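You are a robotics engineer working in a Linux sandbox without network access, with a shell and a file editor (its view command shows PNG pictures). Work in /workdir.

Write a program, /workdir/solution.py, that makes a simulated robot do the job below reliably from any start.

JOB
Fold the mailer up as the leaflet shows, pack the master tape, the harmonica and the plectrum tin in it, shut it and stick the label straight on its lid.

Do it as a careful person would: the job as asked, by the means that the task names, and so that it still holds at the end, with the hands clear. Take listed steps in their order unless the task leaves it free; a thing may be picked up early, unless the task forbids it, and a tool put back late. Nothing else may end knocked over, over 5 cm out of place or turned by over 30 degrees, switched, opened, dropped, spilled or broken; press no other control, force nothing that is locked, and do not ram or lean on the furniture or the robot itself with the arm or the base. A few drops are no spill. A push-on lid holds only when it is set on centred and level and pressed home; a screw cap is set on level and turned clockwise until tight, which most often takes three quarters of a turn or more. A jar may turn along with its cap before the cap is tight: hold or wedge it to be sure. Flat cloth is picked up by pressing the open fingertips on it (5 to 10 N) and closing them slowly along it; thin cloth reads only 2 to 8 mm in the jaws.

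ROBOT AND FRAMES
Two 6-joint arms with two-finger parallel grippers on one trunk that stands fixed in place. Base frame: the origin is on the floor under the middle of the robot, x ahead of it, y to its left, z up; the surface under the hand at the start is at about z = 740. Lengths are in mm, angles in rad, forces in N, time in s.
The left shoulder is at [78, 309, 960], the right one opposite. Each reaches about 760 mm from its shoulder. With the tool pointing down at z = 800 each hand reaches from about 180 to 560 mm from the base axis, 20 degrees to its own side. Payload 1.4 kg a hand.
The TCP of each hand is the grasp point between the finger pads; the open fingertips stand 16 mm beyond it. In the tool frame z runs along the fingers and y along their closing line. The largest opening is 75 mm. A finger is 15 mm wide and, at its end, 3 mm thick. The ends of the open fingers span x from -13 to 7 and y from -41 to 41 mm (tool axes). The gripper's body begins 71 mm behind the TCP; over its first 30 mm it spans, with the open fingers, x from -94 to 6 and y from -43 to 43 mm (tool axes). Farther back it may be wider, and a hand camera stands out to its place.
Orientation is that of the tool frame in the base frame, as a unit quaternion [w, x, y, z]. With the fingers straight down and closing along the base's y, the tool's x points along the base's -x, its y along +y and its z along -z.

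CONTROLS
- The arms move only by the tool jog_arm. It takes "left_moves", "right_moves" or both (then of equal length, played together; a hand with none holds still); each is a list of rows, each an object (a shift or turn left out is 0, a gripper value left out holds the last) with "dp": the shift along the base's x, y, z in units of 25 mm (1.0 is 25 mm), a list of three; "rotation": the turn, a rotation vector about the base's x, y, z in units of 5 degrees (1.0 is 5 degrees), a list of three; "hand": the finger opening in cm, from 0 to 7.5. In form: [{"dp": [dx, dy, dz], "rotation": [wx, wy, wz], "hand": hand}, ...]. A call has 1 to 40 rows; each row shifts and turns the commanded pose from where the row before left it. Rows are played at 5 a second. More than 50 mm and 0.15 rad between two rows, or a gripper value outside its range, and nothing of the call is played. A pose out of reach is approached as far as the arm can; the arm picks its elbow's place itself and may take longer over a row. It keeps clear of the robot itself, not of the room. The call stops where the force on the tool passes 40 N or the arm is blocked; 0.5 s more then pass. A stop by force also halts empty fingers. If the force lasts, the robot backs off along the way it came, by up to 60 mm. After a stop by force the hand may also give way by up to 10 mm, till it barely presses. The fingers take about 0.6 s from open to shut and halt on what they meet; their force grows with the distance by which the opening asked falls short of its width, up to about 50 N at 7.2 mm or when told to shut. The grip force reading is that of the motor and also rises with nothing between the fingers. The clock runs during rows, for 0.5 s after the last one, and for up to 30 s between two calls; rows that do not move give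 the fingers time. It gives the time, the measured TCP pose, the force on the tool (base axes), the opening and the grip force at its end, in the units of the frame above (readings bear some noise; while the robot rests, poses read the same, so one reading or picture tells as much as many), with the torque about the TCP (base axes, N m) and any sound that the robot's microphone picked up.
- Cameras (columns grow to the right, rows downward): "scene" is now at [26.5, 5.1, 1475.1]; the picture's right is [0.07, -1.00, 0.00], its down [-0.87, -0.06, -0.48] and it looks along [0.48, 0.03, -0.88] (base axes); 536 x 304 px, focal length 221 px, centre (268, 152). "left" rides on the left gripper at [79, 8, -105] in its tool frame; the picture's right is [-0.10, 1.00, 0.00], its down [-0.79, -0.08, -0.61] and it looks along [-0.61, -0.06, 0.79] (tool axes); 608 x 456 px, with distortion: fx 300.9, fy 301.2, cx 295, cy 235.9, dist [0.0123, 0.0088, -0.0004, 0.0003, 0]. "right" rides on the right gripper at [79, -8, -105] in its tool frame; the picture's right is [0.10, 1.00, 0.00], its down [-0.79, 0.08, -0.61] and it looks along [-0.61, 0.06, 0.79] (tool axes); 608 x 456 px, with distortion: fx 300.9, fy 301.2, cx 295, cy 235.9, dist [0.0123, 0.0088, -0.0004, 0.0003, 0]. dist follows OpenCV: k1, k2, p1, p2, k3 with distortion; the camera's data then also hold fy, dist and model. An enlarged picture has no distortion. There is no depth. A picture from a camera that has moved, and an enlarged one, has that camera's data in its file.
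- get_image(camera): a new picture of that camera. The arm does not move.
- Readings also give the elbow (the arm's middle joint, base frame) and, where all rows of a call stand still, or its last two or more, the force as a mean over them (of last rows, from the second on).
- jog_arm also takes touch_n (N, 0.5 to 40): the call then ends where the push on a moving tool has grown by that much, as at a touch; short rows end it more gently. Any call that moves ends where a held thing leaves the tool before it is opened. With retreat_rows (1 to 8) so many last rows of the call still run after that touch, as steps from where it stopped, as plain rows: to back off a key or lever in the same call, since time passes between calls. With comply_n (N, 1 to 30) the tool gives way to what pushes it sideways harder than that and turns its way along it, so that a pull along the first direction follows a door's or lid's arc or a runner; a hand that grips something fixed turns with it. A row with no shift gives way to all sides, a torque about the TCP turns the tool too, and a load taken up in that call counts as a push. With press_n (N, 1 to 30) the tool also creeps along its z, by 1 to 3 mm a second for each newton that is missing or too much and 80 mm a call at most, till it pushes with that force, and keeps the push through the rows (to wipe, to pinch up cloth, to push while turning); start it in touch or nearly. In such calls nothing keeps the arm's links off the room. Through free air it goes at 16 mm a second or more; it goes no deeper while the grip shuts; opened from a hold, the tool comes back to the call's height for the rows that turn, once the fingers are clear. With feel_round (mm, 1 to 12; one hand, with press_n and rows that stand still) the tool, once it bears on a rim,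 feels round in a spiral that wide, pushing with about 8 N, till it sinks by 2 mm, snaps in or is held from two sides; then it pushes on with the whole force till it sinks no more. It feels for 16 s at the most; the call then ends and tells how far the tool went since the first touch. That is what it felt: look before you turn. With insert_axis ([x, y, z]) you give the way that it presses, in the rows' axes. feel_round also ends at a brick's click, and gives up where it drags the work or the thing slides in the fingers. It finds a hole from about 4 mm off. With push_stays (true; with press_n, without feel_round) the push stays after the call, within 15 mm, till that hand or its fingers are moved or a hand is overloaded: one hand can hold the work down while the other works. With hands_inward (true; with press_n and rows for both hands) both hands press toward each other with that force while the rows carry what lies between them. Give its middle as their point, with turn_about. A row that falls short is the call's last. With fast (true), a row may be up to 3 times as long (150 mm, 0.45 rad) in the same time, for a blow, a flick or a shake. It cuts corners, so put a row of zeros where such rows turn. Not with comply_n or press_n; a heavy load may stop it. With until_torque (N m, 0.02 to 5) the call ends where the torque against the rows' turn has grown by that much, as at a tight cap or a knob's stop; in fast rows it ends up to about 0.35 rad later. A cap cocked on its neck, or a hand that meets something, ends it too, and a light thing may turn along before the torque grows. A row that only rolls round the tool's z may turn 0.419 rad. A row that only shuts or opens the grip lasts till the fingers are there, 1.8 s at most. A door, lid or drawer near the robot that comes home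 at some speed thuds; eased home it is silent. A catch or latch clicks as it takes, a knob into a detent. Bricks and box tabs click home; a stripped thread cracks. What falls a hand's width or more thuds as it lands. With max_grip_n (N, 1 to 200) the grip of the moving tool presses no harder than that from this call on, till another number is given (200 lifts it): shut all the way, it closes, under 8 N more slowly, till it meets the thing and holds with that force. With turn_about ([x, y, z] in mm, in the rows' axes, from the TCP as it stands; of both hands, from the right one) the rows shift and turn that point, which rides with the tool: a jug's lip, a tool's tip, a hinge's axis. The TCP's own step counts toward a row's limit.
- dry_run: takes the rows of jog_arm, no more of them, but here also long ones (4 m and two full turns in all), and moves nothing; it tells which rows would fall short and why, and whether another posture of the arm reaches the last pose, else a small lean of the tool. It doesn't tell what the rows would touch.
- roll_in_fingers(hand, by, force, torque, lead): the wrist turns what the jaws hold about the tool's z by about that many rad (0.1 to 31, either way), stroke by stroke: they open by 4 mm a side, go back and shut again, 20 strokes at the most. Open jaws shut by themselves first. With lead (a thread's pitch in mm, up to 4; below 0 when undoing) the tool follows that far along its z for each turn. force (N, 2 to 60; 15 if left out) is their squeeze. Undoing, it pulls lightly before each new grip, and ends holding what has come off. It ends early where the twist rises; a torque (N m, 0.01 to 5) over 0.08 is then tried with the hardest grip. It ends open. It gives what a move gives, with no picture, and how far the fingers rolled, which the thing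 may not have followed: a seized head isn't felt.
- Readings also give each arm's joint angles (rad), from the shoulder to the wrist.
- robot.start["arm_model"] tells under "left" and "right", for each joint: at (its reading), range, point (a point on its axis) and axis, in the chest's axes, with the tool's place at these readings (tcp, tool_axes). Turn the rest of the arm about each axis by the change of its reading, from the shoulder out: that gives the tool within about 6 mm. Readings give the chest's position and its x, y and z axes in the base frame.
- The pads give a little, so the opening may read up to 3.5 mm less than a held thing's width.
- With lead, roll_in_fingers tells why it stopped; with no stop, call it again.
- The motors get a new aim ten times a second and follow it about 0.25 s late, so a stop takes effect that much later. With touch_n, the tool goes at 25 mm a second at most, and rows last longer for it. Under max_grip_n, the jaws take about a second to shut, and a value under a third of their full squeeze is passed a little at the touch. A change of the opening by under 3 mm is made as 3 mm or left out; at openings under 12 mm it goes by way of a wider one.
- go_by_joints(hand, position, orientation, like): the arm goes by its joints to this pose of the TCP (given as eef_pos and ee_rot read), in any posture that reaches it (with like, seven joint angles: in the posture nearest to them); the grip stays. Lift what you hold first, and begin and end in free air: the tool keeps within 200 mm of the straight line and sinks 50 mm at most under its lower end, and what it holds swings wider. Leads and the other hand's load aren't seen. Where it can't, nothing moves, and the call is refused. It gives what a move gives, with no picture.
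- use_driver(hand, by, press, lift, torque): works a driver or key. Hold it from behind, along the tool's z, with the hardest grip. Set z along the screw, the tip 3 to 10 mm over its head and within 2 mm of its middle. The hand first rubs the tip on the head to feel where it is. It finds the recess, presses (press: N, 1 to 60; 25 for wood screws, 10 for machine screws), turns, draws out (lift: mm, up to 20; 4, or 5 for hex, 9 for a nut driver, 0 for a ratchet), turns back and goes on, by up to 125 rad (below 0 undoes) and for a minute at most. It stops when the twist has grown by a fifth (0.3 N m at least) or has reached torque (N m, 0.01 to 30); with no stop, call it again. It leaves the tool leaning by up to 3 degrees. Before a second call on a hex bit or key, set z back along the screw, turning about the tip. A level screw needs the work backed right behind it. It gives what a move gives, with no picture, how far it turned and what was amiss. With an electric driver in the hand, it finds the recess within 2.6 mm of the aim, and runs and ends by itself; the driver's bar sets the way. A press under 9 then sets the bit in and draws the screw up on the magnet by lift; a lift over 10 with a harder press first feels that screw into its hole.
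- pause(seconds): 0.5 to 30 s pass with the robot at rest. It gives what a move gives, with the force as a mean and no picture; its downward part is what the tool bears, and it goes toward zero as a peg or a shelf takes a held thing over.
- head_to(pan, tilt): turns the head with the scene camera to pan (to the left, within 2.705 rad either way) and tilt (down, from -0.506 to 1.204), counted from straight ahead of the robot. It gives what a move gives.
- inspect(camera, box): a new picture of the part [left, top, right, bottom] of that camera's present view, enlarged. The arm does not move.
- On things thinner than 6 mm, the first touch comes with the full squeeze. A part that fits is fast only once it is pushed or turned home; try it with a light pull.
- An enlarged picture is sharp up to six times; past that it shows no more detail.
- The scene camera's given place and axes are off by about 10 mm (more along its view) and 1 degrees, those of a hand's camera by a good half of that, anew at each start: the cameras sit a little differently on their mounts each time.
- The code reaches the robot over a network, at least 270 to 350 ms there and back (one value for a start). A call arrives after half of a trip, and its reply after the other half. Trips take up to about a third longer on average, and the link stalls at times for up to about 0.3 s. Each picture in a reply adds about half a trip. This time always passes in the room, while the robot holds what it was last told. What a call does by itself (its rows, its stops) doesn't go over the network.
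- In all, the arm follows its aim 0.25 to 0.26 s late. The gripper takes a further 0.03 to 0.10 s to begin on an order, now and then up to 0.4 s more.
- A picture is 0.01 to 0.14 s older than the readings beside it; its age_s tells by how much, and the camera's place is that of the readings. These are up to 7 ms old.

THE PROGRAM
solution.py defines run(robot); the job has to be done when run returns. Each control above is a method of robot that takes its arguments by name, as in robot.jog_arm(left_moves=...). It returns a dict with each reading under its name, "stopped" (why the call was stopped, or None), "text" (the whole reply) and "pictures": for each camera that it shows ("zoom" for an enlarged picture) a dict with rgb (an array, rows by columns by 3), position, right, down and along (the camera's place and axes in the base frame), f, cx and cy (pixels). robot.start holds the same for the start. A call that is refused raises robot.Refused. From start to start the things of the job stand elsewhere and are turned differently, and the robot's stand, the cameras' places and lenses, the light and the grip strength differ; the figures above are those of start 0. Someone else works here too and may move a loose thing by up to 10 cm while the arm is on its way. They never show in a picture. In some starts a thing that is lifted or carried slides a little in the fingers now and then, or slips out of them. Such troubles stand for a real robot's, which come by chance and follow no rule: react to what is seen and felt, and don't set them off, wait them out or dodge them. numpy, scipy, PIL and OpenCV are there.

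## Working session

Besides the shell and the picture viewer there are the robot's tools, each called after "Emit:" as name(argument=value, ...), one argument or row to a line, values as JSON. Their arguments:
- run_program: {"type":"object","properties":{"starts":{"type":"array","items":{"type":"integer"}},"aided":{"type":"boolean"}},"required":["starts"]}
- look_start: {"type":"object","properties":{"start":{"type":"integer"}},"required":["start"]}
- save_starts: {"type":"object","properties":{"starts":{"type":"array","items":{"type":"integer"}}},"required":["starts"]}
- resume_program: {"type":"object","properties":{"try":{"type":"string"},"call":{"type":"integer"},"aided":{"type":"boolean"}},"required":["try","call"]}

Start 0 reads:
time: 0.0
left_eef_pos: [281.7, 428.0, 953.6]
left_ee_rot: [-0.009, -0.004, 1.0, 0.001]
left_wrist_force: [-0.6, -0.2, -0.5]
left_ft_torque: [0.01, 0.02, -0.01]
left_opening: 75.1
left_grip_force: 0.1
left_joint angles: [-0.445, 0.106, 0.0, 1.822, 1.229, 1.58, -0.435]
left_elbow: [104.2, 320.9, 1222.0]
right_eef_pos: [236.8, -491.3, 973.9]
right_ee_rot: [-0.001, 0.004, 1.0, -0.004]
right_wrist_force: [-1.0, 0.6, -0.2]
right_ft_torque: [0.01, -0.01, 0.0]
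right_opening: 75.1
right_grip_force: 0.1
right_joint angles: [-0.71, 0.075, 0.0, 1.772, 1.293, 1.578, -0.702]
right_elbow: [89.9, -325.9, 1222.9]
chest position: [0.2, 0.1, 960.0]
chest axes: [[1.0, 0.0, 0.0], [0.0, 1.0, 0.0], [0.0, 0.0, 1.0]]
head pan, tilt: [0.07, 1.066]
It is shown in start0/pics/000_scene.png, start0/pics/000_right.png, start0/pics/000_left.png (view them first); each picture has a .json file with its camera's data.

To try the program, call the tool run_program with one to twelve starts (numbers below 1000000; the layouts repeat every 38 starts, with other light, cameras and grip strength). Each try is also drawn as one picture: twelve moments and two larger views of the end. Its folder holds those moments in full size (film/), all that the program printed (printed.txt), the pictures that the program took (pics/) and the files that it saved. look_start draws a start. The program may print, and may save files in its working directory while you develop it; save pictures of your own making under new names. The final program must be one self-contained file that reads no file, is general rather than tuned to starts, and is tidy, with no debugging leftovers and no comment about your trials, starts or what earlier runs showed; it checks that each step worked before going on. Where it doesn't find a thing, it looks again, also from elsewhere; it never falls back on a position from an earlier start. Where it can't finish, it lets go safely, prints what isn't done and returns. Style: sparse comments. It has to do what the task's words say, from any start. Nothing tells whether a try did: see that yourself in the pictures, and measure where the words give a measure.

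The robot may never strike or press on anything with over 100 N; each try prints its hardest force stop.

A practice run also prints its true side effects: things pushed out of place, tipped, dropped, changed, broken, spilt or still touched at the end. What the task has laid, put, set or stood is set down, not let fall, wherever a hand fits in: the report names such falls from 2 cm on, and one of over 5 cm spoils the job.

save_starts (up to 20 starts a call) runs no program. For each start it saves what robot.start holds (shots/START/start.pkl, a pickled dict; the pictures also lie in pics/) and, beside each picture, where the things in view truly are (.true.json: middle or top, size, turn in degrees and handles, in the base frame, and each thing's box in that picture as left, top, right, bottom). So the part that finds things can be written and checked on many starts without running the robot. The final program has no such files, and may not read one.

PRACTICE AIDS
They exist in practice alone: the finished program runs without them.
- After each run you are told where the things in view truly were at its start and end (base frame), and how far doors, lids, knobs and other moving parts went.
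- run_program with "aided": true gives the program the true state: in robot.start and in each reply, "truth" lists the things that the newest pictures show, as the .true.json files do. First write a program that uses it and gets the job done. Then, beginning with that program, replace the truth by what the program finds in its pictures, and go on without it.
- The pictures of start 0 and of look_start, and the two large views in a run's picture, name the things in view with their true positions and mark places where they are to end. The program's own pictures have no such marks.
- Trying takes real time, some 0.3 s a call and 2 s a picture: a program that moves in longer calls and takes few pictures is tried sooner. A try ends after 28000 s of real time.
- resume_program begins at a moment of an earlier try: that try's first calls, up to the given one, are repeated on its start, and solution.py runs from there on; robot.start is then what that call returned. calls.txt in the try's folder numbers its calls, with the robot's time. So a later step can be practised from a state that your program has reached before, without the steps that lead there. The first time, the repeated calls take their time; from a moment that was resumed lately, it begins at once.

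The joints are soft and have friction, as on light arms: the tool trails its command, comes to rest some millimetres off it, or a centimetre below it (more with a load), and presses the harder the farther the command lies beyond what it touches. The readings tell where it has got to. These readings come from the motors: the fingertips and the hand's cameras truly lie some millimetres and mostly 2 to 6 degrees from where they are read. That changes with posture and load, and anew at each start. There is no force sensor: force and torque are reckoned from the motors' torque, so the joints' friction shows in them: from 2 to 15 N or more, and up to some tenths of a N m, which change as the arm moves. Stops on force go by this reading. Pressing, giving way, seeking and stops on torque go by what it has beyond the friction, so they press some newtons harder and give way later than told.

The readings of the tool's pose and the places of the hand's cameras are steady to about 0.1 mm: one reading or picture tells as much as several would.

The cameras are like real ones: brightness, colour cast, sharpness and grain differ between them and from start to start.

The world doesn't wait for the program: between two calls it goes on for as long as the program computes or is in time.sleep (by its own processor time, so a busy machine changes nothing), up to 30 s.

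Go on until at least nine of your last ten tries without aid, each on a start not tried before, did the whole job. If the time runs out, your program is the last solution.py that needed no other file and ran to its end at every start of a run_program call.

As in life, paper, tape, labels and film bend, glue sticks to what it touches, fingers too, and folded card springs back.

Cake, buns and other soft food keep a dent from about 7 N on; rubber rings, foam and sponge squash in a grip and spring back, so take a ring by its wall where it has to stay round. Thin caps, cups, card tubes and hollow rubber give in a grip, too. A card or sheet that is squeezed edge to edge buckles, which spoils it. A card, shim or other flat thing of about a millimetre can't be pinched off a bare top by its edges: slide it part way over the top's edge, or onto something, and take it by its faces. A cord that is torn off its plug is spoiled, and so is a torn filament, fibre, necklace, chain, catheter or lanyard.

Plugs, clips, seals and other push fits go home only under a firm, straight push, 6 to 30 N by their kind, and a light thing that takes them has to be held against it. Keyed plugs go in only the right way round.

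```bash
cd /workdir; ls -laR . | head -50; cat start0/pics/*.json; nproc; free -g
```

```text
.:
total 16
drwxr-xr-x  4 agent agent 4096 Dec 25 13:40 .
drwxr-xr-x 22 root  root  4096 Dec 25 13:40 ..
drwxr-xr-x  2 agent agent 4096 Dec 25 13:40 pics
drwxr-xr-x  3 agent agent 4096 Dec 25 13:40 start0

./pics:
total 8
drwxr-xr-x 2 agent agent 4096 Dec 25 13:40 .
drwxr-xr-x 4 agent agent 4096 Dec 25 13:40 ..

./start0:
total 12
drwxr-xr-x 3 agent agent 4096 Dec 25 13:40 .
drwxr-xr-x 4 agent agent 4096 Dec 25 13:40 ..
drwxr-xr-x 2 agent agent 4096 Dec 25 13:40 pics

./start0/pics:
total 944
drwxr-xr-x 2 agent agent   4096 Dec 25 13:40 .
drwxr-xr-x 3 agent agent   4096 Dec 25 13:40 ..
-rw-r--r-- 1 agent agent    274 Jan  1  1970 000_left.json
-rw-r--r-- 1 agent agent 331075 Jan  1  1970 000_left.png
-rw-r--r-- 1 agent agent    274 Jan  1  1970 000_right.json
-rw-r--r-- 1 agent agent 337178 Jan  1  1970 000_right.png
-rw-r--r-- 1 agent agent    192 Jan  1  1970 000_scene.json
-rw-r--r-- 1 agent agent 272004 Jan  1  1970 000_scene.png
{"position": [204.3, 435.0, 1058.7], "right": [0.0886, 0.9961, 0.0009], "down": [0.7982, -0.0715, 0.5981], "along": [0.5958, -0.0523, -0.8014], "f": 300.9, "cx": 295.0, "cy": 235.9, "fy": 301.2, "dist": [0.0123, 0.0088, -0.0004, 0.0003, 0], "model": "radial", "age_s": 0.07}{"position": [158.1, -497.6, 1079.9], "right": [-0.0882, 0.9961, -0.0063], "down": [0.789, 0.0737, 0.6099], "along": [0.608, 0.0489, -0.7924], "f": 300.9, "cx": 295.0, "cy": 235.9, "fy": 301.2, "dist": [0.0123, 0.0088, -0.0004, 0.0003, 0], "model": "radial", "age_s": 0.093}{"position": [26.5, 5.1, 1475.1], "right": [0.0706, -0.9975, 0.0], "down": [-0.873, -0.0618, -0.4838], "along": [0.4826, 0.0342, -0.8752], "f": 220.7, "cx": 268.0, "cy": 152.0, "age_s": 0.086}2
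               total        used        free      shared  buff/cache   available
Mem:               3           0           3           0           0           3
Swap:              0           0           0
```

View /workdir/start0/pics/000_scene.png

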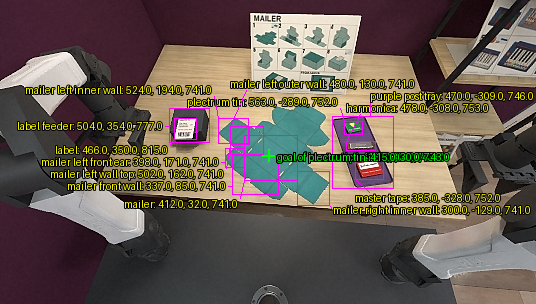

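View /workdir/start0/pics/000_left.png

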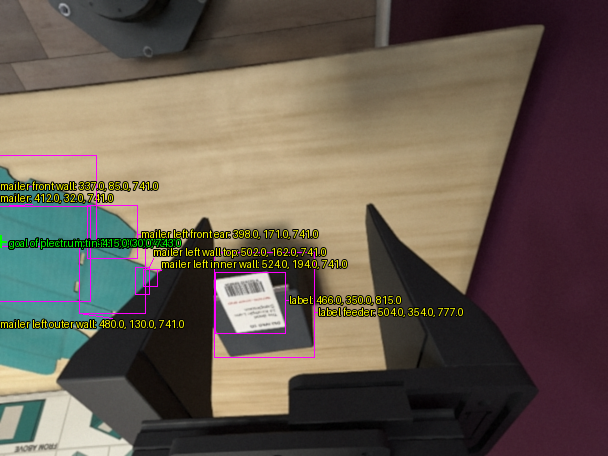

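View /workdir/start0/pics/000_right.png

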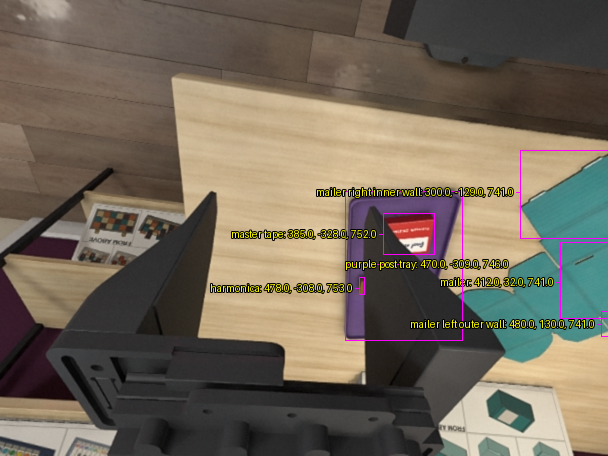

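Emit:
save_starts(
  starts=[0,1,2,3,4,5,6,7,8,9,10,11,12,13,14,15,16,17,18,19],
)

```text
shots/0: start.pkl, pics/000_scene.true.json, pics/000_right.true.json, pics/000_left.true.json
shots/1: start.pkl, pics/000_scene.true.json, pics/000_right.true.json, pics/000_left.true.json
shots/2: start.pkl, pics/000_scene.true.json, pics/000_right.true.json, pics/000_left.true.json
shots/3: start.pkl, pics/000_scene.true.json, pics/000_right.true.json, pics/000_left.true.json
shots/4: start.pkl, pics/000_scene.true.json, pics/000_right.true.json, pics/000_left.true.json
shots/5: start.pkl, pics/000_scene.true.json, pics/000_right.true.json, pics/000_left.true.json
shots/6: start.pkl, pics/000_scene.true.json, pics/000_right.true.json, pics/000_left.true.json
shots/7: start.pkl, pics/000_scene.true.json, pics/000_right.true.json, pics/000_left.true.json
shots/8: start.pkl, pics/000_scene.true.json, pics/000_right.true.json, pics/000_left.true.json
shots/9: start.pkl, pics/000_scene.true.json, pics/000_right.true.json, pics/000_left.true.json
shots/10: start.pkl, pics/000_scene.true.json, pics/000_right.true.json, pics/000_left.true.json
shots/11: start.pkl, pics/000_scene.true.json, pics/000_right.true.json, pics/000_left.true.json
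shots/12: start.pkl, pics/000_scene.true.json, pics/000_right.true.json, pics/000_left.true.json
shots/13: start.pkl, pics/000_scene.true.json, pics/000_right.true.json, pics/000_left.true.json
shots/14: start.pkl, pics/000_scene.true.json, pics/000_right.true.json, pics/000_left.true.json
shots/15: start.pkl, pics/000_scene.true.json, pics/000_right.true.json, pics/000_left.true.json
shots/16: start.pkl, pics/000_scene.true.json, pics/000_right.true.json, pics/000_left.true.json
shots/17: start.pkl, pics/000_scene.true.json, pics/000_right.true.json, pics/000_left.true.json
shots/18: start.pkl, pics/000_scene.true.json, pics/000_right.true.json, pics/000_left.true.json
shots/19: start.pkl, pics/000_scene.true.json, pics/000_right.true.json, pics/000_left.true.json
```

Emit:
look_start(
  start=1,
)

```text
time: 0.0
left_eef_pos: [287.2, 428.7, 954.6]
left_ee_rot: [-0.007, -0.004, 1.0, 0.001]
left_wrist_force: [0.6, 1.0, -0.2]
left_ft_torque: [0.0, -0.02, 0.03]
left_opening: 74.9
left_grip_force: 0.0
left_joint angles: [-0.44, 0.124, 0.0, 1.798, 1.232, 1.578, -0.431]
left_elbow: [108.1, 321.9, 1221.9]
right_eef_pos: [338.9, -205.7, 954.9]
right_ee_rot: [0.004, -0.004, 1.0, -0.004]
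right_wrist_force: [-0.7, -0.2, 0.3]
right_ft_torque: [0.01, -0.04, -0.01]
right_opening: 74.9
right_grip_force: 0.1
right_joint angles: [0.29, 0.244, 0.0, 1.648, 1.244, 1.581, 0.283]
right_elbow: [140.0, -275.9, 1216.1]
chest position: [-0.2, 0.1, 960.1]
chest axes: [[1.0, 0.0, 0.0], [0.0, 1.0, 0.0], [0.0, 0.0, 1.0]]
head pan, tilt: [-0.079, 0.983]
pictures: runs/002_start1/pics/000_scene.png, runs/002_start1/pics/000_right.png, runs/002_start1/pics/000_left.png
```

```bash
cd /workdir; cat shots/0/pics/000_scene.true.json; echo; cat shots/0/pics/000_left.true.json; echo;  cat shots/0/pics/000_right.true.json; python3 -c "
import pickle
s=pickle.load(open('shots/0/start.pkl','rb'))
for k,v in s.items():
    if k!='pictures': print(k, v)
print({k:list(v.keys()) for k,v in s['pictures'].items()})
"
```

```text
{"time_s": 0.0, "things": [{"name": "mailer", "centre": [412.0, 32.0, 741.0], "size": [166.0, 113.0, 3.0], "yaw": -125.0, "tilt": 0, "foot_top_z": [740.0, 743.0], "box": [244, 135, 297, 180]}, {"name": "master tape", "centre": [385.0, -328.0, 752.0], "size": [80.0, 58.0, 16.0], "yaw": -75.0, "tilt": 0, "foot_top_z": [744.0, 760.0], "box": [355, 159, 383, 179]}, {"name": "mailer inside", "top": [415.0, 30.0, 743.0], "size": [122.0, 86.0], "yaw": -125.0}, {"name": "harmonica", "centre": [478.0, -308.0, 753.0], "size": [100.0, 27.0, 18.0], "yaw": -82.0, "tilt": 0, "foot_top_z": [744.0, 762.0], "box": [346, 141, 375, 150]}, {"name": "plectrum tin", "centre": [563.0, -289.0, 752.0], "size": [60.0, 46.0, 16.0], "yaw": -72.0, "tilt": 0, "foot_top_z": [744.0, 760.0], "box": [344, 121, 362, 134]}, {"name": "label", "centre": [466.0, 350.0, 815.0], "size": [64.0, 90.0, 0.0], "yaw": -84.0, "tilt": 0, "foot_top_z": [814.0, 816.0], "box": [174, 118, 196, 139]}, {"name": "label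 feeder", "centre": [504.0, 354.0, 777.0], "size": [120.0, 118.0, 75.0], "yaw": -84.0, "tilt": 0, "foot_top_z": [740.0, 815.0], "box": [169, 108, 209, 142]}, {"name": "mailer left front ear", "centre": [398.0, 171.0, 741.0], "handles": [[412.0, 184.0, 741.0]], "moves": "turns", "axis": [0.82, -0.57, 0.0], "pivot": [382.0, 151.0, 741.0], "now": -0.0, "shut_open": [90.0, 0.0], "box": [225, 148, 244, 167]}, {"name": "purple post tray", "centre": [470.0, -309.0, 746.0], "size": [140.0, 300.0, 12.0], "yaw": -78.0, "tilt": 0, "foot_top_z": [740.0, 752.0], "box": [332, 116, 393, 188]}, {"name": "mailer left inner wall", "centre": [524.0, 194.0, 741.0], "handles": [[540.0, 216.0, 741.0]], "moves": "turns", "axis": [0.82, -0.57, 0.0], "pivot": [504.0, 165.0, 741.0], "now": 0.0, "shut_open": [90.0, 0.0], "box": [218, 118, 248, 143]}, {"name": "mailer left wall top", "centre": [502.0, 162.0, 741.0], "moves": "turns", "axis": [0.82, -0.57, 0.0], "pivot": [500.0, 159.0, 741.0], "now": 0.0, "shut_open": [90.0, 0.0], "box": [230, 126, 249, 144]}, {"name": "mailer front wall", "centre": [337.0, 85.0, 741.0], "moves": "turns", "axis": [0.57, 0.82, 0.0], "pivot": [366.0, 65.0, 741.0], "now": 0.0, "shut_open": [90.0, 0.0], "box": [232, 155, 278, 194]}, {"name": "mailer left outer wall", "centre": [480.0, 130.0, 741.0], "moves": "turns", "axis": [0.82, -0.57, 0.0], "pivot": [460.0, 101.0, 741.0], "now": -0.0, "shut_open": [90.0, 0.0], "box": [230, 126, 263, 154]}, {"name": "mailer right inner wall", "centre": [300.0, -129.0, 741.0], "handles": [[285.0, -151.0, 741.0]], "moves": "turns", "axis": [-0.82, 0.57, 0.0], "pivot": [320.0, -100.0, 741.0], "now": 0.0, "shut_open": [90.0, 0.0], "box": [297, 171, 329, 205]}]}
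{"time_s": 0.0, "things": [{"name": "mailer", "centre": [412.0, 32.0, 741.0], "size": [166.0, 113.0, 3.0], "yaw": -125.0, "tilt": 0, "foot_top_z": [740.0, 743.0], "box": [-26, 206, 90, 301]}, {"name": "master tape", "centre": [385.0, -328.0, 752.0], "size": [80.0, 58.0, 16.0], "yaw": -75.0, "tilt": 0, "foot_top_z": [744.0, 760.0]}, {"name": "mailer inside", "top": [415.0, 30.0, 743.0], "size": [122.0, 86.0], "yaw": -125.0}, {"name": "harmonica", "centre": [478.0, -308.0, 753.0], "size": [100.0, 27.0, 18.0], "yaw": -82.0, "tilt": 0, "foot_top_z": [744.0, 762.0]}, {"name": "plectrum tin", "centre": [563.0, -289.0, 752.0], "size": [60.0, 46.0, 16.0], "yaw": -72.0, "tilt": 0, "foot_top_z": [744.0, 760.0]}, {"name": "label", "centre": [466.0, 350.0, 815.0], "size": [64.0, 90.0, 0.0], "yaw": -84.0, "tilt": 0, "foot_top_z": [814.0, 816.0], "box": [215, 272, 285, 333]}, {"name": "label feeder", "centre": [504.0, 354.0, 777.0], "size": [120.0, 118.0, 75.0], "yaw": -84.0, "tilt": 0, "foot_top_z": [740.0, 815.0], "box": [214, 252, 314, 357]}, {"name": "mailer left front ear", "centre": [398.0, 171.0, 741.0], "handles": [[412.0, 184.0, 741.0]], "moves": "turns", "axis": [0.82, -0.57, 0.0], "pivot": [382.0, 151.0, 741.0], "now": -0.0, "shut_open": [90.0, 0.0], "box": [87, 205, 137, 258]}, {"name": "purple post tray", "centre": [470.0, -309.0, 746.0], "size": [140.0, 300.0, 12.0], "yaw": -78.0, "tilt": 0, "foot_top_z": [740.0, 752.0]}, {"name": "mailer left inner wall", "centre": [524.0, 194.0, 741.0], "handles": [[540.0, 216.0, 741.0]], "moves": "turns", "axis": [0.82, -0.57, 0.0], "pivot": [504.0, 165.0, 741.0], "now": 0.0, "shut_open": [90.0, 0.0], "box": [143, 269, 157, 286]}, {"name": "mailer left wall top", "centre": [502.0, 162.0, 741.0], "moves": "turns", "axis": [0.82, -0.57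, 0.0], "pivot": [500.0, 159.0, 741.0], "now": 0.0, "shut_open": [90.0, 0.0], "box": [135, 267, 149, 294]}, {"name": "mailer front wall", "centre": [337.0, 85.0, 741.0], "moves": "turns", "axis": [0.57, 0.82, 0.0], "pivot": [366.0, 65.0, 741.0], "now": 0.0, "shut_open": [90.0, 0.0], "box": [-27, 155, 96, 246]}, {"name": "mailer left outer wall", "centre": [480.0, 130.0, 741.0], "moves": "turns", "axis": [0.82, -0.57, 0.0], "pivot": [460.0, 101.0, 741.0], "now": -0.0, "shut_open": [90.0, 0.0], "box": [79, 246, 145, 313]}, {"name": "mailer right inner wall", "centre": [300.0, -129.0, 741.0], "handles": [[285.0, -151.0, 741.0]], "moves": "turns", "axis": [-0.82, 0.57, 0.0], "pivot": [320.0, -100.0, 741.0], "now": 0.0, "shut_open": [90.0, 0.0]}]}
{"time_s": 0.0, "things": [{"name": "mailer", "centre": [412.0, 32.0, 741.0], "size": [166.0, 113.0, 3.0], "yaw": -125.0, "tilt": 0, "foot_top_z": [740.0, 743.0], "box": [560, 242, 617, 318]}, {"name": "master tape", "centre": [385.0, -328.0, 752.0], "size": [80.0, 58.0, 16.0], "yaw": -75.0, "tilt": 0, "foot_top_z": [744.0, 760.0], "box": [383, 213, 434, 254]}, {"name": "mailer inside", "top": [415.0, 30.0, 743.0], "size": [122.0, 86.0], "yaw": -125.0}, {"name": "harmonica", "centre": [478.0, -308.0, 753.0], "size": [100.0, 27.0, 18.0], "yaw": -82.0, "tilt": 0, "foot_top_z": [744.0, 762.0], "box": [359, 277, 364, 294]}, {"name": "plectrum tin", "centre": [563.0, -289.0, 752.0], "size": [60.0, 46.0, 16.0], "yaw": -72.0, "tilt": 0, "foot_top_z": [744.0, 760.0]}, {"name": "label", "centre": [466.0, 350.0, 815.0], "size": [64.0, 90.0, 0.0], "yaw": -84.0, "tilt": 0, "foot_top_z": [814.0, 816.0]}, {"name": "label feeder", "centre": [504.0, 354.0, 777.0], "size": [120.0, 118.0, 75.0], "yaw": -84.0, "tilt": 0, "foot_top_z": [740.0, 815.0]},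 {"name": "mailer left front ear", "centre": [398.0, 171.0, 741.0], "handles": [[412.0, 184.0, 741.0]], "moves": "turns", "axis": [0.82, -0.57, 0.0], "pivot": [382.0, 151.0, 741.0], "now": -0.0, "shut_open": [90.0, 0.0]}, {"name": "purple post tray", "centre": [470.0, -309.0, 746.0], "size": [140.0, 300.0, 12.0], "yaw": -78.0, "tilt": 0, "foot_top_z": [740.0, 752.0], "box": [345, 191, 462, 340]}, {"name": "mailer left inner wall", "centre": [524.0, 194.0, 741.0], "handles": [[540.0, 216.0, 741.0]], "moves": "turns", "axis": [0.82, -0.57, 0.0], "pivot": [504.0, 165.0, 741.0], "now": 0.0, "shut_open": [90.0, 0.0]}, {"name": "mailer left wall top", "centre": [502.0, 162.0, 741.0], "moves": "turns", "axis": [0.82, -0.57, 0.0], "pivot": [500.0, 159.0, 741.0], "now": 0.0, "shut_open": [90.0, 0.0]}, {"name": "mailer front wall", "centre": [337.0, 85.0, 741.0], "moves": "turns", "axis": [0.57, 0.82, 0.0], "pivot": [366.0, 65.0, 741.0], "now": 0.0, "shut_open": [90.0, 0.0]}, {"name": "mailer left outer wall", "centre": [480.0, 130.0, 741.0], "moves": "turns", "axis": [0.82, -0.57, 0.0], "pivot": [460.0, 101.0, 741.0], "now": -0.0, "shut_open": [90.0, 0.0], "box": [601, 311, 617, 336]}, {"name": "mailer right inner wall", "centre": [300.0, -129.0, 741.0], "handles": [[285.0, -151.0, 741.0]], "moves": "turns", "axis": [-0.82, 0.57, 0.0], "pivot": [320.0, -100.0, 741.0], "now": 0.0, "shut_open": [90.0, 0.0], "box": [520, 150, 617, 238]}]}stopped None
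text time: 0.0
left_eef_pos: [281.7, 428.0, 953.6]
left_ee_rot: [-0.009, -0.004, 1.0, 0.001]
left_wrist_force: [-0.6, -0.2, -0.5]
left_ft_torque: [0.01, 0.02, -0.01]
left_opening: 75.1
left_grip_force: 0.1
left_joint angles: [-0.445, 0.106, 0.0, 1.822, 1.229, 1.58, -0.435]
left_elbow: [104.2, 320.9, 1222.0]
right_eef_pos: [236.8, -491.3, 973.9]
right_ee_rot: [-0.001, 0.004, 1.0, -0.004]
right_wrist_force: [-1.0, 0.6, -0.2]
right_ft_torque: [0.01, -0.01, 0.0]
right_opening: 75.1
right_grip_force: 0.1
right_joint angles: [-0.71, 0.075, 0.0, 1.772, 1.293, 1.578, -0.702]
right_elbow: [89.9, -325.9, 1222.9]
chest position: [0.2, 0.1, 960.0]
chest axes: [[1.0, 0.0, 0.0], [0.0, 1.0, 0.0], [0.0, 0.0, 1.0]]
head pan, tilt: [0.07, 1.066]
time 0.0
left_eef_pos [281.7, 428.0, 953.6]
left_ee_rot [-0.009, -0.004, 1.0, 0.001]
left_wrist_force [-0.6, -0.2, -0.5]
left_ft_torque [0.01, 0.02, -0.01]
left_opening 75.1
left_grip_force 0.1
left_joint angles [-0.445, 0.106, 0.0, 1.822, 1.229, 1.58, -0.435]
left_elbow [104.2, 320.9, 1222.0]
right_eef_pos [236.8, -491.3, 973.9]
right_ee_rot [-0.001, 0.004, 1.0, -0.004]
right_wrist_force [-1.0, 0.6, -0.2]
right_ft_torque [0.01, -0.01, 0.0]
right_opening 75.1
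right_grip_force 0.1
right_joint angles [-0.71, 0.075, 0.0, 1.772, 1.293, 1.578, -0.702]
right_elbow [89.9, -325.9, 1222.9]
chest position [0.2, 0.1, 960.0]
chest axes [[1.0, 0.0, 0.0], [0.0, 1.0, 0.0], [0.0, 0.0, 1.0]]
head pan, tilt [0.07, 1.066]
arm_model {'left': {'at': [-0.44471, 0.10716, 0.0, 1.82125, 1.22819, 1.5804, -0.43529], 'range': [[-2.58309, 3.01942], [-1.53589, 2.05949], [0.0, 0.0], [0.03491, 3.05433], [-1.53589, 1.53589], [0.03491, 3.10669], [-2.05949, 2.05949]], 'point': [[60.0, 300.0, -40.9], [78.1, 308.6, 0.0], [78.1, 308.6, 0.0], [103.5, 320.7, 262.5], [329.7, 428.5, 232.9], [364.3, 445.0, 158.3], [328.0, 428.1, 123.6]], 'axis': [[0.0, 0.0, -1.0], [-0.4302, 0.9027, 0.0], [0.0, 0.0, 0.0], [-0.4302, 0.9027, 0.0], [-0.4302, 0.9027, 0.0], [0.9026, 0.4302, -0.015], [0.0177, -0.0021, 0.9998]], 'slides': [False, False, False, False, False, False, False], 'tcp': [281.7, 428.0, -6.6], 'tool_axes': [[-0.9998, -0.0094, 0.0177], [-0.0093, 1.0, 0.0023], [-0.0177, 0.0021, -0.9998]]}, 'right': {'at': [-0.71105, 0.0747, 0.0, 1.77168, 1.29259, 1.5776, -0.70197], 'range': [[-2.58309, 3.01942], [-1.53589, 2.05949], [0.0, 0.0], [0.03491, 3.05433], [-1.53589, 1.53589], [0.03491, 3.10669], [-2.05949, 2.05949]], 'point': [[60.0, -300.0, -40.9], [75.2, -313.0, 0.0], [75.2, -313.0, 0.0], [90.1, -325.9, 263.3], [281.1, -490.4, 254.3], [311.2, -516.3, 180.4], [281.1, -490.8, 145.0]], 'axis': [[0.0, 0.0, 1.0], [0.6526, 0.7577, 0.0], [0.0, 0.0, 0.0], [0.6526, 0.7577, 0.0], [0.6526, 0.7577, 0.0], [-0.7577, 0.6526, -0.0024], [-0.0026, -0.0068, -1.0]], 'slides': [False, False, False, False, False, False, False], 'tcp': [236.8, -491.3, 14.1], 'tool_axes': [[-1.0, 0.0091, 0.0026], [0.0091, 0.9999, -0.0068], [-0.0026, -0.0068, -1.0]]}}
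{'scene': ['position', 'right', 'down', 'along', 'f', 'cx', 'cy', 'age_s', 'rgb'], 'right': ['position', 'right', 'down', 'along', 'f', 'cx', 'cy', 'fy', 'dist', 'model', 'age_s', 'rgb'], 'left': ['position', 'right', 'down', 'along', 'f', 'cx', 'cy', 'fy', 'dist', 'model', 'age_s', 'rgb']}
```

View /workdir/runs/002_start1/pics/000_scene.png

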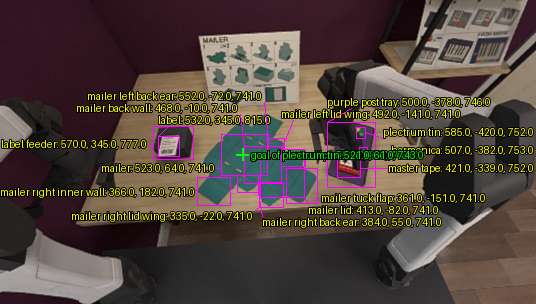

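Emit:
save_starts(
  starts=[20,21,22,23,24,25,26,27,28,29,30,31,32,33,34,35,36,37,38,39],
)

```text
shots/20: start.pkl, pics/000_scene.true.json, pics/000_right.true.json, pics/000_left.true.json
shots/21: start.pkl, pics/000_scene.true.json, pics/000_right.true.json, pics/000_left.true.json
shots/22: start.pkl, pics/000_scene.true.json, pics/000_right.true.json, pics/000_left.true.json
shots/23: start.pkl, pics/000_scene.true.json, pics/000_right.true.json, pics/000_left.true.json
shots/24: start.pkl, pics/000_scene.true.json, pics/000_right.true.json, pics/000_left.true.json
shots/25: start.pkl, pics/000_scene.true.json, pics/000_right.true.json, pics/000_left.true.json
shots/26: start.pkl, pics/000_scene.true.json, pics/000_right.true.json, pics/000_left.true.json
shots/27: start.pkl, pics/000_scene.true.json, pics/000_right.true.json, pics/000_left.true.json
shots/28: start.pkl, pics/000_scene.true.json, pics/000_right.true.json, pics/000_left.true.json
shots/29: start.pkl, pics/000_scene.true.json, pics/000_right.true.json, pics/000_left.true.json
shots/30: start.pkl, pics/000_scene.true.json, pics/000_right.true.json, pics/000_left.true.json
shots/31: start.pkl, pics/000_scene.true.json, pics/000_right.true.json, pics/000_left.true.json
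shots/32: start.pkl, pics/000_scene.true.json, pics/000_right.true.json, pics/000_left.true.json
shots/33: start.pkl, pics/000_scene.true.json, pics/000_right.true.json, pics/000_left.true.json
shots/34: start.pkl, pics/000_scene.true.json, pics/000_right.true.json, pics/000_left.true.json
shots/35: start.pkl, pics/000_scene.true.json, pics/000_right.true.json, pics/000_left.true.json
shots/36: start.pkl, pics/000_scene.true.json, pics/000_right.true.json, pics/000_left.true.json
shots/37: start.pkl, pics/000_scene.true.json, pics/000_right.true.json, pics/000_left.true.json
shots/38: start.pkl, pics/000_scene.true.json, pics/000_right.true.json, pics/000_left.true.json
shots/39: start.pkl, pics/000_scene.true.json, pics/000_right.true.json, pics/000_left.true.json
```

```bash
cd /workdir; cat > /workdir/solution.py <<'EOF'
import numpy as np
from PIL import Image
def run(robot):
    print(robot.start.keys())
    print([m for m in dir(robot) if not m.startswith('__')])
    for t in robot.start.get('truth', []): print(t)
    for box in ([245,5,365,85],[210,95,340,210],[160,100,220,150],[325,110,400,195],[248,20,308,50],[305,20,365,50],[248,45,308,80],[305,45,365,80]):
        r = robot.inspect(camera='scene', box=box)
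        print(r['text'])
        print({k:(v.shape if hasattr(v,'shape') else v) for k,v in r['pictures']['zoom'].items()})
EOF
```

```text
(no output)
```

Emit:
run_program(
  starts=[0],
  aided=true,
)

```text
start 0: the program ran to its end; ended at 4 s after 8 calls; force stops 0; side effects: none; picture: runs/004_start0/film.png
truly, at the start (base frame, mm): mailer middle [412.0, 32.0, 741.0], turned -125.0 degrees; master tape middle [385.0, -328.0, 752.0], turned -75.0 degrees; mailer inside top [415.0, 30.0, 743.0], turned -125.0 degrees; harmonica middle [478.0, -308.0, 753.0], turned -82.0 degrees; plectrum tin middle [563.0, -289.0, 752.0], turned -72.0 degrees; label middle [466.0, 350.0, 815.0], turned -84.0 degrees; label feeder middle [504.0, 354.0, 777.0], turned -84.0 degrees; mailer left front ear middle [398.0, 171.0, 741.0], turned to -0.0 degrees (shut 90.0, open 0.0); purple post tray middle [470.0, -309.0, 746.0], turned -78.0 degrees; mailer left inner wall middle [524.0, 194.0, 741.0], turned to 0.0 degrees (shut 90.0, open 0.0); mailer left wall top middle [502.0, 162.0, 741.0], turned to 0.0 degrees (shut 90.0, open 0.0); mailer front wall middle [337.0, 85.0, 741.0], turned to 0.0 degrees (shut 90.0, open 0.0); mailer left outer wall middle [480.0, 130.0, 741.0], turned to -0.0 degrees (shut 90.0, open 0.0); mailer right inner wall middle [300.0, -129.0, 741.0], turned to 0.0 degrees (shut 90.0, open 0.0)
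truly, at the end (base frame, mm): mailer middle [412.0, 32.0, 741.0], turned -125.0 degrees; master tape middle [385.0, -328.0, 752.0], turned -75.0 degrees; mailer inside top [415.0, 30.0, 743.0], turned -125.0 degrees; harmonica middle [478.0, -308.0, 753.0], turned -82.0 degrees; plectrum tin middle [563.0, -289.0, 752.0], turned -72.0 degrees; label middle [466.0, 350.0, 815.0], turned -84.0 degrees; label feeder middle [504.0, 354.0, 777.0], turned -84.0 degrees; mailer left front ear middle [398.0, 171.0, 741.0], turned to -0.0 degrees (shut 90.0, open 0.0); purple post tray middle [470.0, -309.0, 746.0], turned -78.0 degrees; mailer left inner wall middle [524.0, 194.0, 741.0], turned to 0.0 degrees (shut 90.0, open 0.0); mailer left wall top middle [502.0, 162.0, 741.0], turned to 0.0 degrees (shut 90.0, open 0.0); mailer front wall middle [337.0, 85.0, 741.0], turned to 0.0 degrees (shut 90.0, open 0.0); mailer left outer wall middle [480.0, 130.0, 741.0], turned to -0.0 degrees (shut 90.0, open 0.0); mailer right inner wall middle [300.0, -129.0, 741.0], turned to 0.0 degrees (shut 90.0, open 0.0)
truly, parts that move: mailer left front ear turns from 90 (shut) to 0 (open) degrees: -0 at the start, -0 to -0 on the way, -0 at the end; mailer left inner wall turns from 90 (shut) to 0 (open) degrees: 0 at the start, 0 to 0 on the way, 0 at the end; mailer left wall top turns from 90 (shut) to 0 (open) degrees: 0 at the start, 0 to 0 on the way, 0 at the end; mailer front wall turns from 90 (shut) to 0 (open) degrees: 0 at the start, 0 to 0 on the way, 0 at the end; mailer left outer wall turns from 90 (shut) to 0 (open) degrees: -0 at the start, -0 to -0 on the way, -0 at the end; mailer right inner wall turns from 90 (shut) to 0 (open) degrees: 0 at the start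, 0 to 0 on the way, 0 at the end
top_z': [740.0, 752.0]}
{'name': 'mailer left inner wall', 'centre': [524.0, 194.0, 741.0], 'handles': [[540.0, 216.0, 741.0]], 'moves': 'turns', 'axis': [0.82, -0.57, 0.0], 'pivot': [504.0, 165.0, 741.0], 'now': 0.0, 'shut_open': [90.0, 0.0]}
{'name': 'mailer left wall top', 'centre': [502.0, 162.0, 741.0], 'moves': 'turns', 'axis': [0.82, -0.57, 0.0], 'pivot': [500.0, 159.0, 741.0], 'now': 0.0, 'shut_open': [90.0, 0.0]}
{'name': 'mailer front wall', 'centre': [337.0, 85.0, 741.0], 'moves': 'turns', 'axis': [0.57, 0.82, 0.0], 'pivot': [366.0, 65.0, 741.0], 'now': 0.0, 'shut_open': [90.0, 0.0]}
{'name': 'mailer left outer wall', 'centre': [480.0, 130.0, 741.0], 'moves': 'turns', 'axis': [0.82, -0.57, 0.0], 'pivot': [460.0, 101.0, 741.0], 'now': -0.0, 'shut_open': [90.0, 0.0]}
{'name': 'mailer right inner wall', 'centre': [300.0, -129.0, 741.0], 'handles': [[285.0, -151.0, 741.0]], 'moves': 'turns', 'axis': [-0.82, 0.57, 0.0], 'pivot': [320.0, -100.0, 741.0], 'now': 0.0, 'shut_open': [90.0, 0.0]}
3.80 times; it has an f, cx and cy of its own
{'position': (3,), 'right': (3,), 'down': (3,), 'along': (3,), 'f': 838.7, 'cx': 127.4, 'cy': 558.6, 'age_s': 0.086, 'rgb': (304, 536, 3)}
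2.64 times; it has an f, cx and cy of its own
{'position': (3,), 'right': (3,), 'down': (3,), 'along': (3,), 'f': 583.4, 'cx': 249.5, 'cy': 150.7, 'age_s': 0.086, 'rgb': (304, 536, 3)}
6.08 times; it has an f, cx and cy of its own
{'position': (3,), 'right': (3,), 'down': (3,), 'along': (3,), 'f': 1341.9, 'cx': 742.2, 'cy': 316.2, 'age_s': 0.082, 'rgb': (304, 536, 3)}
3.58 times; it has an f, cx and cy of its own
{'position': (3,), 'right': (3,), 'down': (3,), 'along': (3,), 'f': 789.4, 'cx': -70.0, 'cy': 150.2, 'age_s': 0.082, 'rgb': (304, 536, 3)}
8.93 times; it has an f, cx and cy of its own
{'position': (3,), 'right': (3,), 'down': (3,), 'along': (3,), 'f': 1971.7, 'cx': 178.7, 'cy': 1197.2, 'age_s': 0.075, 'rgb': (304, 536, 3)}
8.93 times; it has an f, cx and cy of its own
{'position': (3,), 'right': (3,), 'down': (3,), 'along': (3,), 'f': 1971.7, 'cx': -330.5, 'cy': 1197.2, 'age_s': 0.074, 'rgb': (304, 536, 3)}
8.69 times; it has an f, cx and cy of its own
{'position': (3,), 'right': (3,), 'down': (3,), 'along': (3,), 'f': 1917.0, 'cx': 181.1, 'cy': 929.4, 'age_s': 0.091, 'rgb': (304, 536, 3)}
8.69 times; it has an f, cx and cy of its own
{'position': (3,), 'right': (3,), 'down': (3,), 'along': (3,), 'f': 1917.0, 'cx': -313.9, 'cy': 929.4, 'age_s': 0.087, 'rgb': (304, 536, 3)}
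```

```bash
cd /workdir; ls -R runs/004_start0; head -c 1500 runs/004_start0/printed.txt; cat runs/004_start0/calls.txt; python3 - <<'EOF'
import json,glob
for s in range(40):
    T={}
    for f in glob.glob(f'shots/{s}/pics/*.true.json'):
        for t in json.load(open(f))['things']: T[t['name']]=t
    def g(n):
        t=T.get(n)
        return f"{t['centre'][0]:.0f},{t['centre'][1]:.0f},{t['centre'][2]:.0f}@{t['yaw']:.0f}" if t else '-'
    print(s, 'M',g('mailer'),T['mailer']['size'],'| F',g('label feeder'),'| L',g('label'),'| Tr',g('purple post tray'),'| tape',g('master tape'),'| harm',g('harmonica'),'| tin',g('plectrum tin'), [n for n in T if not n.startswith('mailer') and n not in('label feeder','label','purple post tray','master tape','harmonica','plectrum tin')])
EOF
```

```text
runs/004_start0:
calls.txt
film
film.png
pics
printed.txt
solution.py

runs/004_start0/film:
00_0s.png
01_0s.png
02_0s.png
03_0s.png
04_0s.png
05_0s.png
06_4s.png
07_4s.png
08_4s.png
09_4s.png
10_4s.png
11_4s.png

runs/004_start0/pics:
000_left.json
000_left.png
000_right.json
000_right.png
000_scene.json
000_scene.png
001_zoom.json
001_zoom.png
002_zoom.json
002_zoom.png
003_zoom.json
003_zoom.png
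004_zoom.json
004_zoom.png
005_zoom.json
005_zoom.png
006_zoom.json
006_zoom.png
007_zoom.json
007_zoom.png
008_zoom.json
008_zoom.png
dict_keys(['stopped', 'text', 'time', 'left_eef_pos', 'left_ee_rot', 'left_wrist_force', 'left_ft_torque', 'left_opening', 'left_grip_force', 'left_joint angles', 'left_elbow', 'right_eef_pos', 'right_ee_rot', 'right_wrist_force', 'right_ft_torque', 'right_opening', 'right_grip_force', 'right_joint angles', 'right_elbow', 'chest position', 'chest axes', 'head pan, tilt', 'truth', 'pictures', 'arm_model'])
['Refused', '_answer', '_n', 'start']
{'name': 'mailer', 'centre': [412.0, 32.0, 741.0], 'size': [166.0, 113.0, 3.0], 'yaw': -125.0, 'tilt': 0, 'foot_top_z': [740.0, 743.0]}
{'name': 'master tape', 'centre': [385.0, -328.0, 752.0], 'size': [80.0, 58.0, 16.0], 'yaw': -75.0, 'tilt': 0, 'foot_top_z': [744.0, 760.0]}
{'name': 'mailer inside', 'top': [415.0, 30.0, 743.0], 'size': [122.0, 86.0], 'yaw': -125.0}
{'name': 'harmonica', 'centre': [478.0, -308.0, 753.0], 'size': [100.0, 27.0, 18.0], 'yaw': -82.0, 'tilt': 0, 'foot_top_z': [744.0, 762.0]}
{'name': 'plectrum tin', 'centre': [563.0, -289.0, 752.0], 'size': [60.0, 46.0, 16.0], 'yaw': -72.0, 'tilt': 0, 'foot_top_z': [744.0, 760.0]}
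{'name': 'label', 'centre': [466.0, 350.0, 815.0], 'size': [64.0, 90.0, 0.0], 'yaw': -84.0, 'tilt': 0, 'foot_top_z': [814.0, 816.0]}
{'name': 'label feeder', 'centre': [504.0, 354.0, 777.0], 'size': [120.0, 118.0, 75.0], 'yaw': -84.0, 'tilt': 0, 'foot_top_z': [740.0, 815.0]}
{'name': 'mailer left front ear', 'centre': [398.0, 171.0, 741.0], 'handles': [[412.0, 184.0, 741.0]], 'moves': 'turns', 'axi1 0.2 s inspect
2 0.7 s inspect
3 1.2 s inspect
4 1.7 s inspect
5 2.3 s inspect
6 2.8 s inspect
7 3.3 s inspect
8 3.9 s inspect
0 M 412,32,741@-125 [166.0, 113.0, 3.0] | F 504,354,777@-84 | L 466,350,815@-84 | Tr 470,-309,746@-78 | tape 385,-328,752@-75 | harm 478,-308,753@-82 | tin 563,-289,752@-72 []
1 M 523,64,741@143 [166.0, 113.0, 3.0] | F 570,345,777@-90 | L 532,345,815@-90 | Tr 500,-378,746@-116 | tape 421,-339,752@-113 | harm 507,-382,753@-121 | tin 585,-420,752@-110 []
2 M 410,28,741@-125 [166.0, 113.0, 3.0] | F - | L 425,464,815@-97 | Tr 406,-293,746@80 | tape 493,-308,752@83 | harm 398,-292,753@76 | tin 313,-277,752@86 []
3 M 357,145,741@-119 [166.0, 113.0, 3.0] | F - | L 421,443,815@-91 | Tr - | tape 324,-187,752@-171 | harm 335,-283,753@-178 | tin 344,-369,752@-168 []
4 M 481,92,741@-72 [166.0, 113.0, 3.0] | F 579,433,777@-119 | L 546,451,815@-119 | Tr 451,-343,746@14 | tape 472,-428,752@17 | harm 449,-335,753@10 | tin 428,-251,752@20 []
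5 M 508,-2,741@41 [166.0, 113.0, 3.0] | F - | L 523,390,815@-116 | Tr - | tape 489,-476,752@-19 | harm 525,-387,753@-26 | tin 558,-307,752@-16 []
6 M 339,-64,741@-92 [166.0, 113.0, 3.0] | F - | L 417,378,815@-96 | Tr 376,-398,746@127 | tape 446,-345,752@130 | harm 370,-403,753@123 | tin 300,-455,752@133 []
7 M 384,128,741@-134 [166.0, 113.0, 3.0] | F - | L 471,458,815@-77 | Tr 425,-230,746@88 | tape 513,-234,752@91 | harm 417,-230,753@84 | tin 330,-227,752@94 []
8 M 535,-99,741@33 [166.0, 113.0, 3.0] | F - | L 527,312,815@-125 | Tr - | tape 584,-497,752@52 | harm 512,-434,753@45 | tin 447,-376,752@55 []
9 M 386,60,741@-91 [166.0, 113.0, 3.0] | F - | L 417,382,815@-91 | Tr - | tape 389,-382,752@-97 | harm 484,-398,753@-104 | tin 570,-413,752@-94 []
10 M 434,-110,741@14 [166.0, 113.0, 3.0] | F - | L 478,258,815@-84 | Tr 520,-468,746@-71 | tape 437,-496,752@-68 | harm 528,-465,753@-76 | tin 610,-438,752@-65 []
11 M 366,87,741@-180 [166.0, 113.0, 3.0] | F - | L 439,303,815@-72 | Tr - | tape 346,-312,752@-99 | harm 440,-333,753@-106 | tin 525,-352,752@-96 []
12 M 462,104,741@-113 [166.0, 113.0, 3.0] | F - | L 593,406,815@-55 | Tr - | tape 720,-288,752@102 | harm 625,-304,753@95 | tin 539,-318,752@105 []
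13 M 419,-112,741@-36 [166.0, 113.0, 3.0] | F - | L 425,289,815@-84 | Tr - | tape 541,-392,752@89 | harm 445,-386,753@82 | tin 358,-380,752@92 []
14 M 368,138,741@-98 [166.0, 113.0, 3.0] | F - | L 389,487,815@-117 | Tr - | tape 443,-218,752@114 | harm 353,-252,753@107 | tin 272,-283,752@117 []
15 M 398,4,741@-56 [166.0, 113.0, 3.0] | F 504,305,777@-68 | L 469,290,815@-68 | Tr 490,-444,746@87 | tape 578,-448,752@90 | harm 482,-443,753@83 | tin 395,-439,752@93 []
16 M 429,-59,741@-92 [166.0, 113.0, 3.0] | F - | L 485,303,815@-102 | Tr 457,-365,746@-88 | tape 370,-368,752@-85 | harm 465,-364,753@-92 | tin 552,-361,752@-82 []
17 M 429,98,741@-106 [166.0, 113.0, 3.0] | F - | L 484,392,815@-95 | Tr - | tape 383,-261,752@-99 | harm 477,-280,753@-106 | tin 562,-297,752@-96 []
18 M 389,96,741@-156 [166.0, 113.0, 3.0] | F - | L 436,317,815@-77 | Tr 429,-301,746@-103 | tape 343,-280,752@-100 | harm 436,-302,753@-107 | tin 521,-322,752@-97 []
19 M 370,55,741@-37 [166.0, 113.0, 3.0] | F - | L 380,438,815@-88 | Tr 391,-271,746@-117 | tape 313,-231,752@-114 | harm 398,-275,753@-121 | tin 476,-314,752@-111 []
20 M 549,92,741@124 [166.0, 113.0, 3.0] | F 574,353,777@-80 | L 537,346,815@-80 | Tr 518,-390,746@120 | tape 594,-345,752@123 | harm 511,-394,753@116 | tin 436,-438,752@126 []
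21 M 402,-11,741@-102 [166.0, 113.0, 3.0] | F 476,329,777@-97 | L 439,334,815@-97 | Tr 463,-353,746@80 | tape 550,-368,752@83 | harm 455,-352,753@76 | tin 369,-336,752@86 []
22 M 528,-9,741@66 [166.0, 113.0, 3.0] | F - | L 579,369,815@-83 | Tr - | tape 716,-337,752@120 | harm 630,-381,753@113 | tin 552,-420,752@123 []
23 M 438,-41,741@-92 [166.0, 113.0, 3.0] | F 511,285,777@-78 | L 474,277,815@-78 | Tr 484,-391,746@-96 | tape 397,-381,752@-93 | harm 492,-392,753@-100 | tin 578,-401,752@-90 []
24 M 470,-16,741@125 [166.0, 113.0, 3.0] | F 506,357,777@-83 | L 469,353,815@-83 | Tr 436,-361,746@-78 | tape 350,-380,752@-75 | harm 444,-359,753@-82 | tin 529,-341,752@-72 []
25 M 444,-116,741@-64 [166.0, 113.0, 3.0] | F - | L 519,221,815@-96 | Tr 532,-411,746@-83 | tape 445,-422,752@-80 | harm 540,-410,753@-87 | tin 627,-399,752@-77 []
26 M 449,102,741@-87 [166.0, 113.0, 3.0] | F 574,425,777@-93 | L 536,427,815@-93 | Tr 523,-311,746@-80 | tape 437,-327,752@-77 | harm 531,-309,753@-84 | tin - []
27 M 345,-1,741@-125 [166.0, 113.0, 3.0] | F - | L 374,335,815@-93 | Tr - | tape 295,-419,752@-65 | harm 384,-383,753@-72 | tin 464,-350,752@-62 []
28 M 395,86,741@-55 [166.0, 113.0, 3.0] | F - | L 437,448,815@-92 | Tr 325,-242,746@-158 | tape 292,-160,752@-155 | harm 328,-249,753@-162 | tin 360,-330,752@-152 []
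29 M 426,-42,741@-70 [166.0, 113.0, 3.0] | F - | L 482,281,815@-96 | Tr - | tape 573,-466,752@69 | harm 485,-427,753@62 | tin 406,-391,752@72 []
30 M 325,42,741@-77 [166.0, 113.0, 3.0] | F - | L 396,359,815@-120 | Tr 381,-309,746@112 | tape 462,-276,752@115 | harm 373,-312,753@108 | tin 293,-345,752@118 []
31 M 414,131,741@-123 [166.0, 113.0, 3.0] | F - | L 470,446,815@-105 | Tr 453,-294,746@42 | tape 511,-360,752@45 | harm 448,-288,753@38 | tin 390,-223,752@48 []
32 M 413,-90,741@-94 [166.0, 113.0, 3.0] | F 524,239,777@-98 | L 486,245,815@-98 | Tr 440,-458,746@-111 | tape 357,-427,752@-108 | harm 447,-461,753@-115 | tin 528,-492,752@-105 []
33 M 441,-100,741@-97 [166.0, 113.0, 3.0] | F 511,245,777@-89 | L 473,244,815@-89 | Tr 523,-491,746@60 | tape 599,-535,752@63 | harm 516,-487,753@56 | tin 441,-443,752@66 []
34 M 512,21,741@25 [166.0, 113.0, 3.0] | F - | L 539,405,815@-88 | Tr - | tape 477,-235,752@-167 | harm 493,-330,753@-174 | tin 507,-416,752@-164 []
35 M 382,-107,741@-33 [166.0, 113.0, 3.0] | F 477,259,777@-98 | L 439,264,815@-98 | Tr 444,-458,746@108 | tape 528,-432,752@111 | harm 437,-461,753@104 | tin 354,-487,752@114 []
36 M 457,12,741@-61 [166.0, 113.0, 3.0] | F - | L 539,443,815@-115 | Tr - | tape 354,-331,752@-85 | harm 450,-328,753@-92 | tin 537,-325,752@-82 []
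37 M 458,-91,741@-89 [166.0, 113.0, 3.0] | F - | L 519,290,815@-112 | Tr 497,-451,746@-91 | tape 409,-450,752@-88 | harm 505,-451,753@-95 | tin 592,-452,752@-85 []
38 M 412,32,741@-125 [166.0, 113.0, 3.0] | F - | L 466,350,815@-84 | Tr - | tape 385,-328,752@-75 | harm 478,-308,753@-82 | tin 563,-289,752@-72 []
39 M 523,64,741@143 [166.0, 113.0, 3.0] | F 570,345,777@-90 | L 532,345,815@-90 | Tr 500,-378,746@-116 | tape 421,-339,752@-113 | harm 507,-382,753@-121 | tin 585,-420,752@-110 []
```

View /workdir/runs/004_start0/film.png

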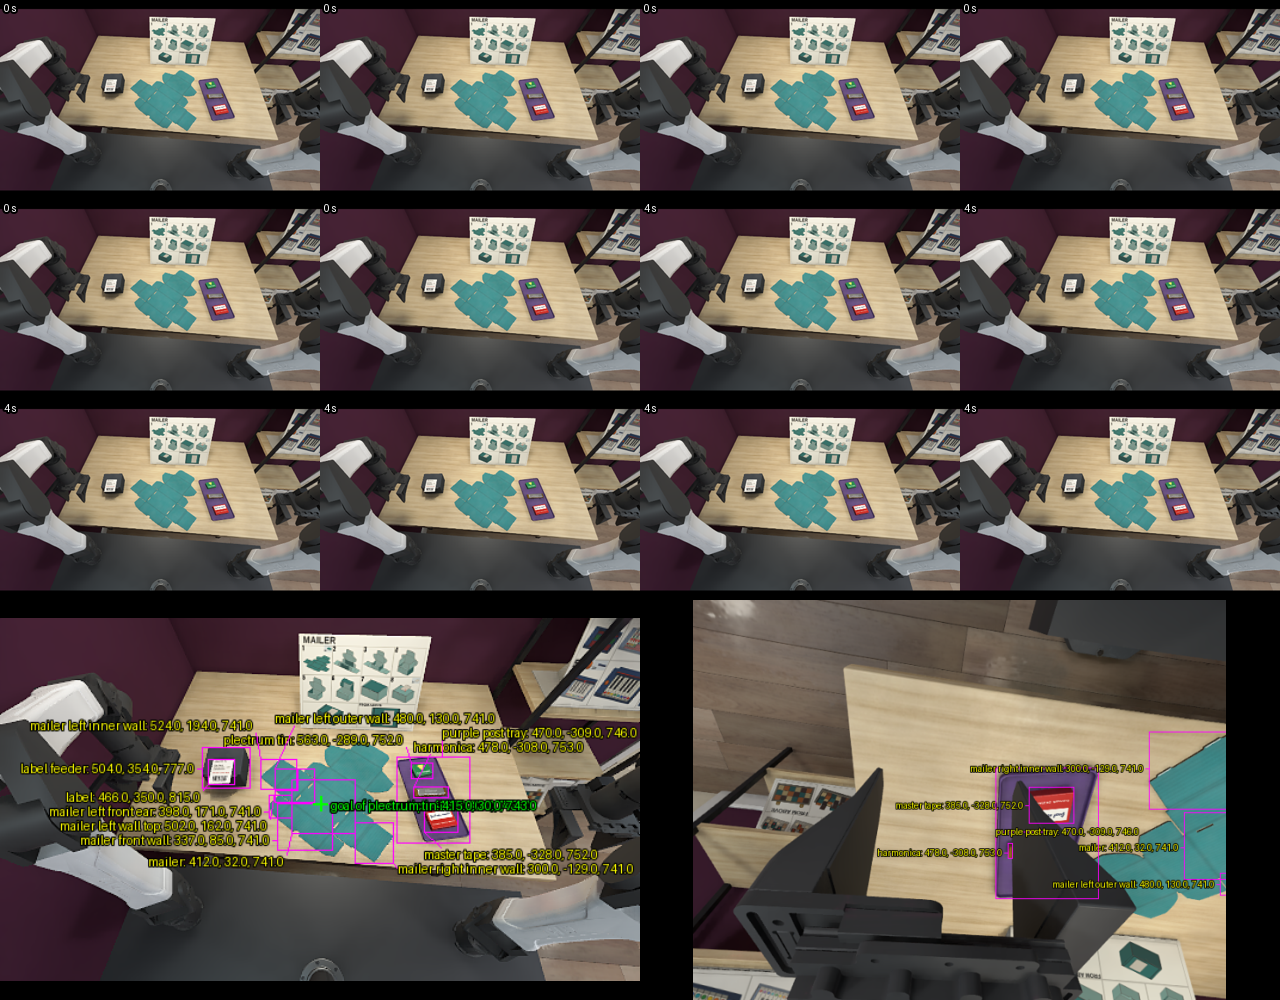

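```bash
cd /workdir; mkdir -p view; python3 - <<'EOF'
from PIL import Image
d='runs/004_start0/pics/'
im=Image.new('RGB',(1608,912))
for k,i in enumerate([5,6,7,8]):
    im.paste(Image.open(d+f'00{i}_zoom.png').resize((804,456),Image.LANCZOS),((k%2)*804,(k//2)*456))
im.save('view/a.png')
im=Image.new('RGB',(1608,912))
for k,i in enumerate([1,2,3,4]):
    im.paste(Image.open(d+f'00{i}_zoom.png').resize((804,456),Image.LANCZOS),((k%2)*804,(k//2)*456))
im.save('view/b.png')
EOF
```

```text
(no output)
```

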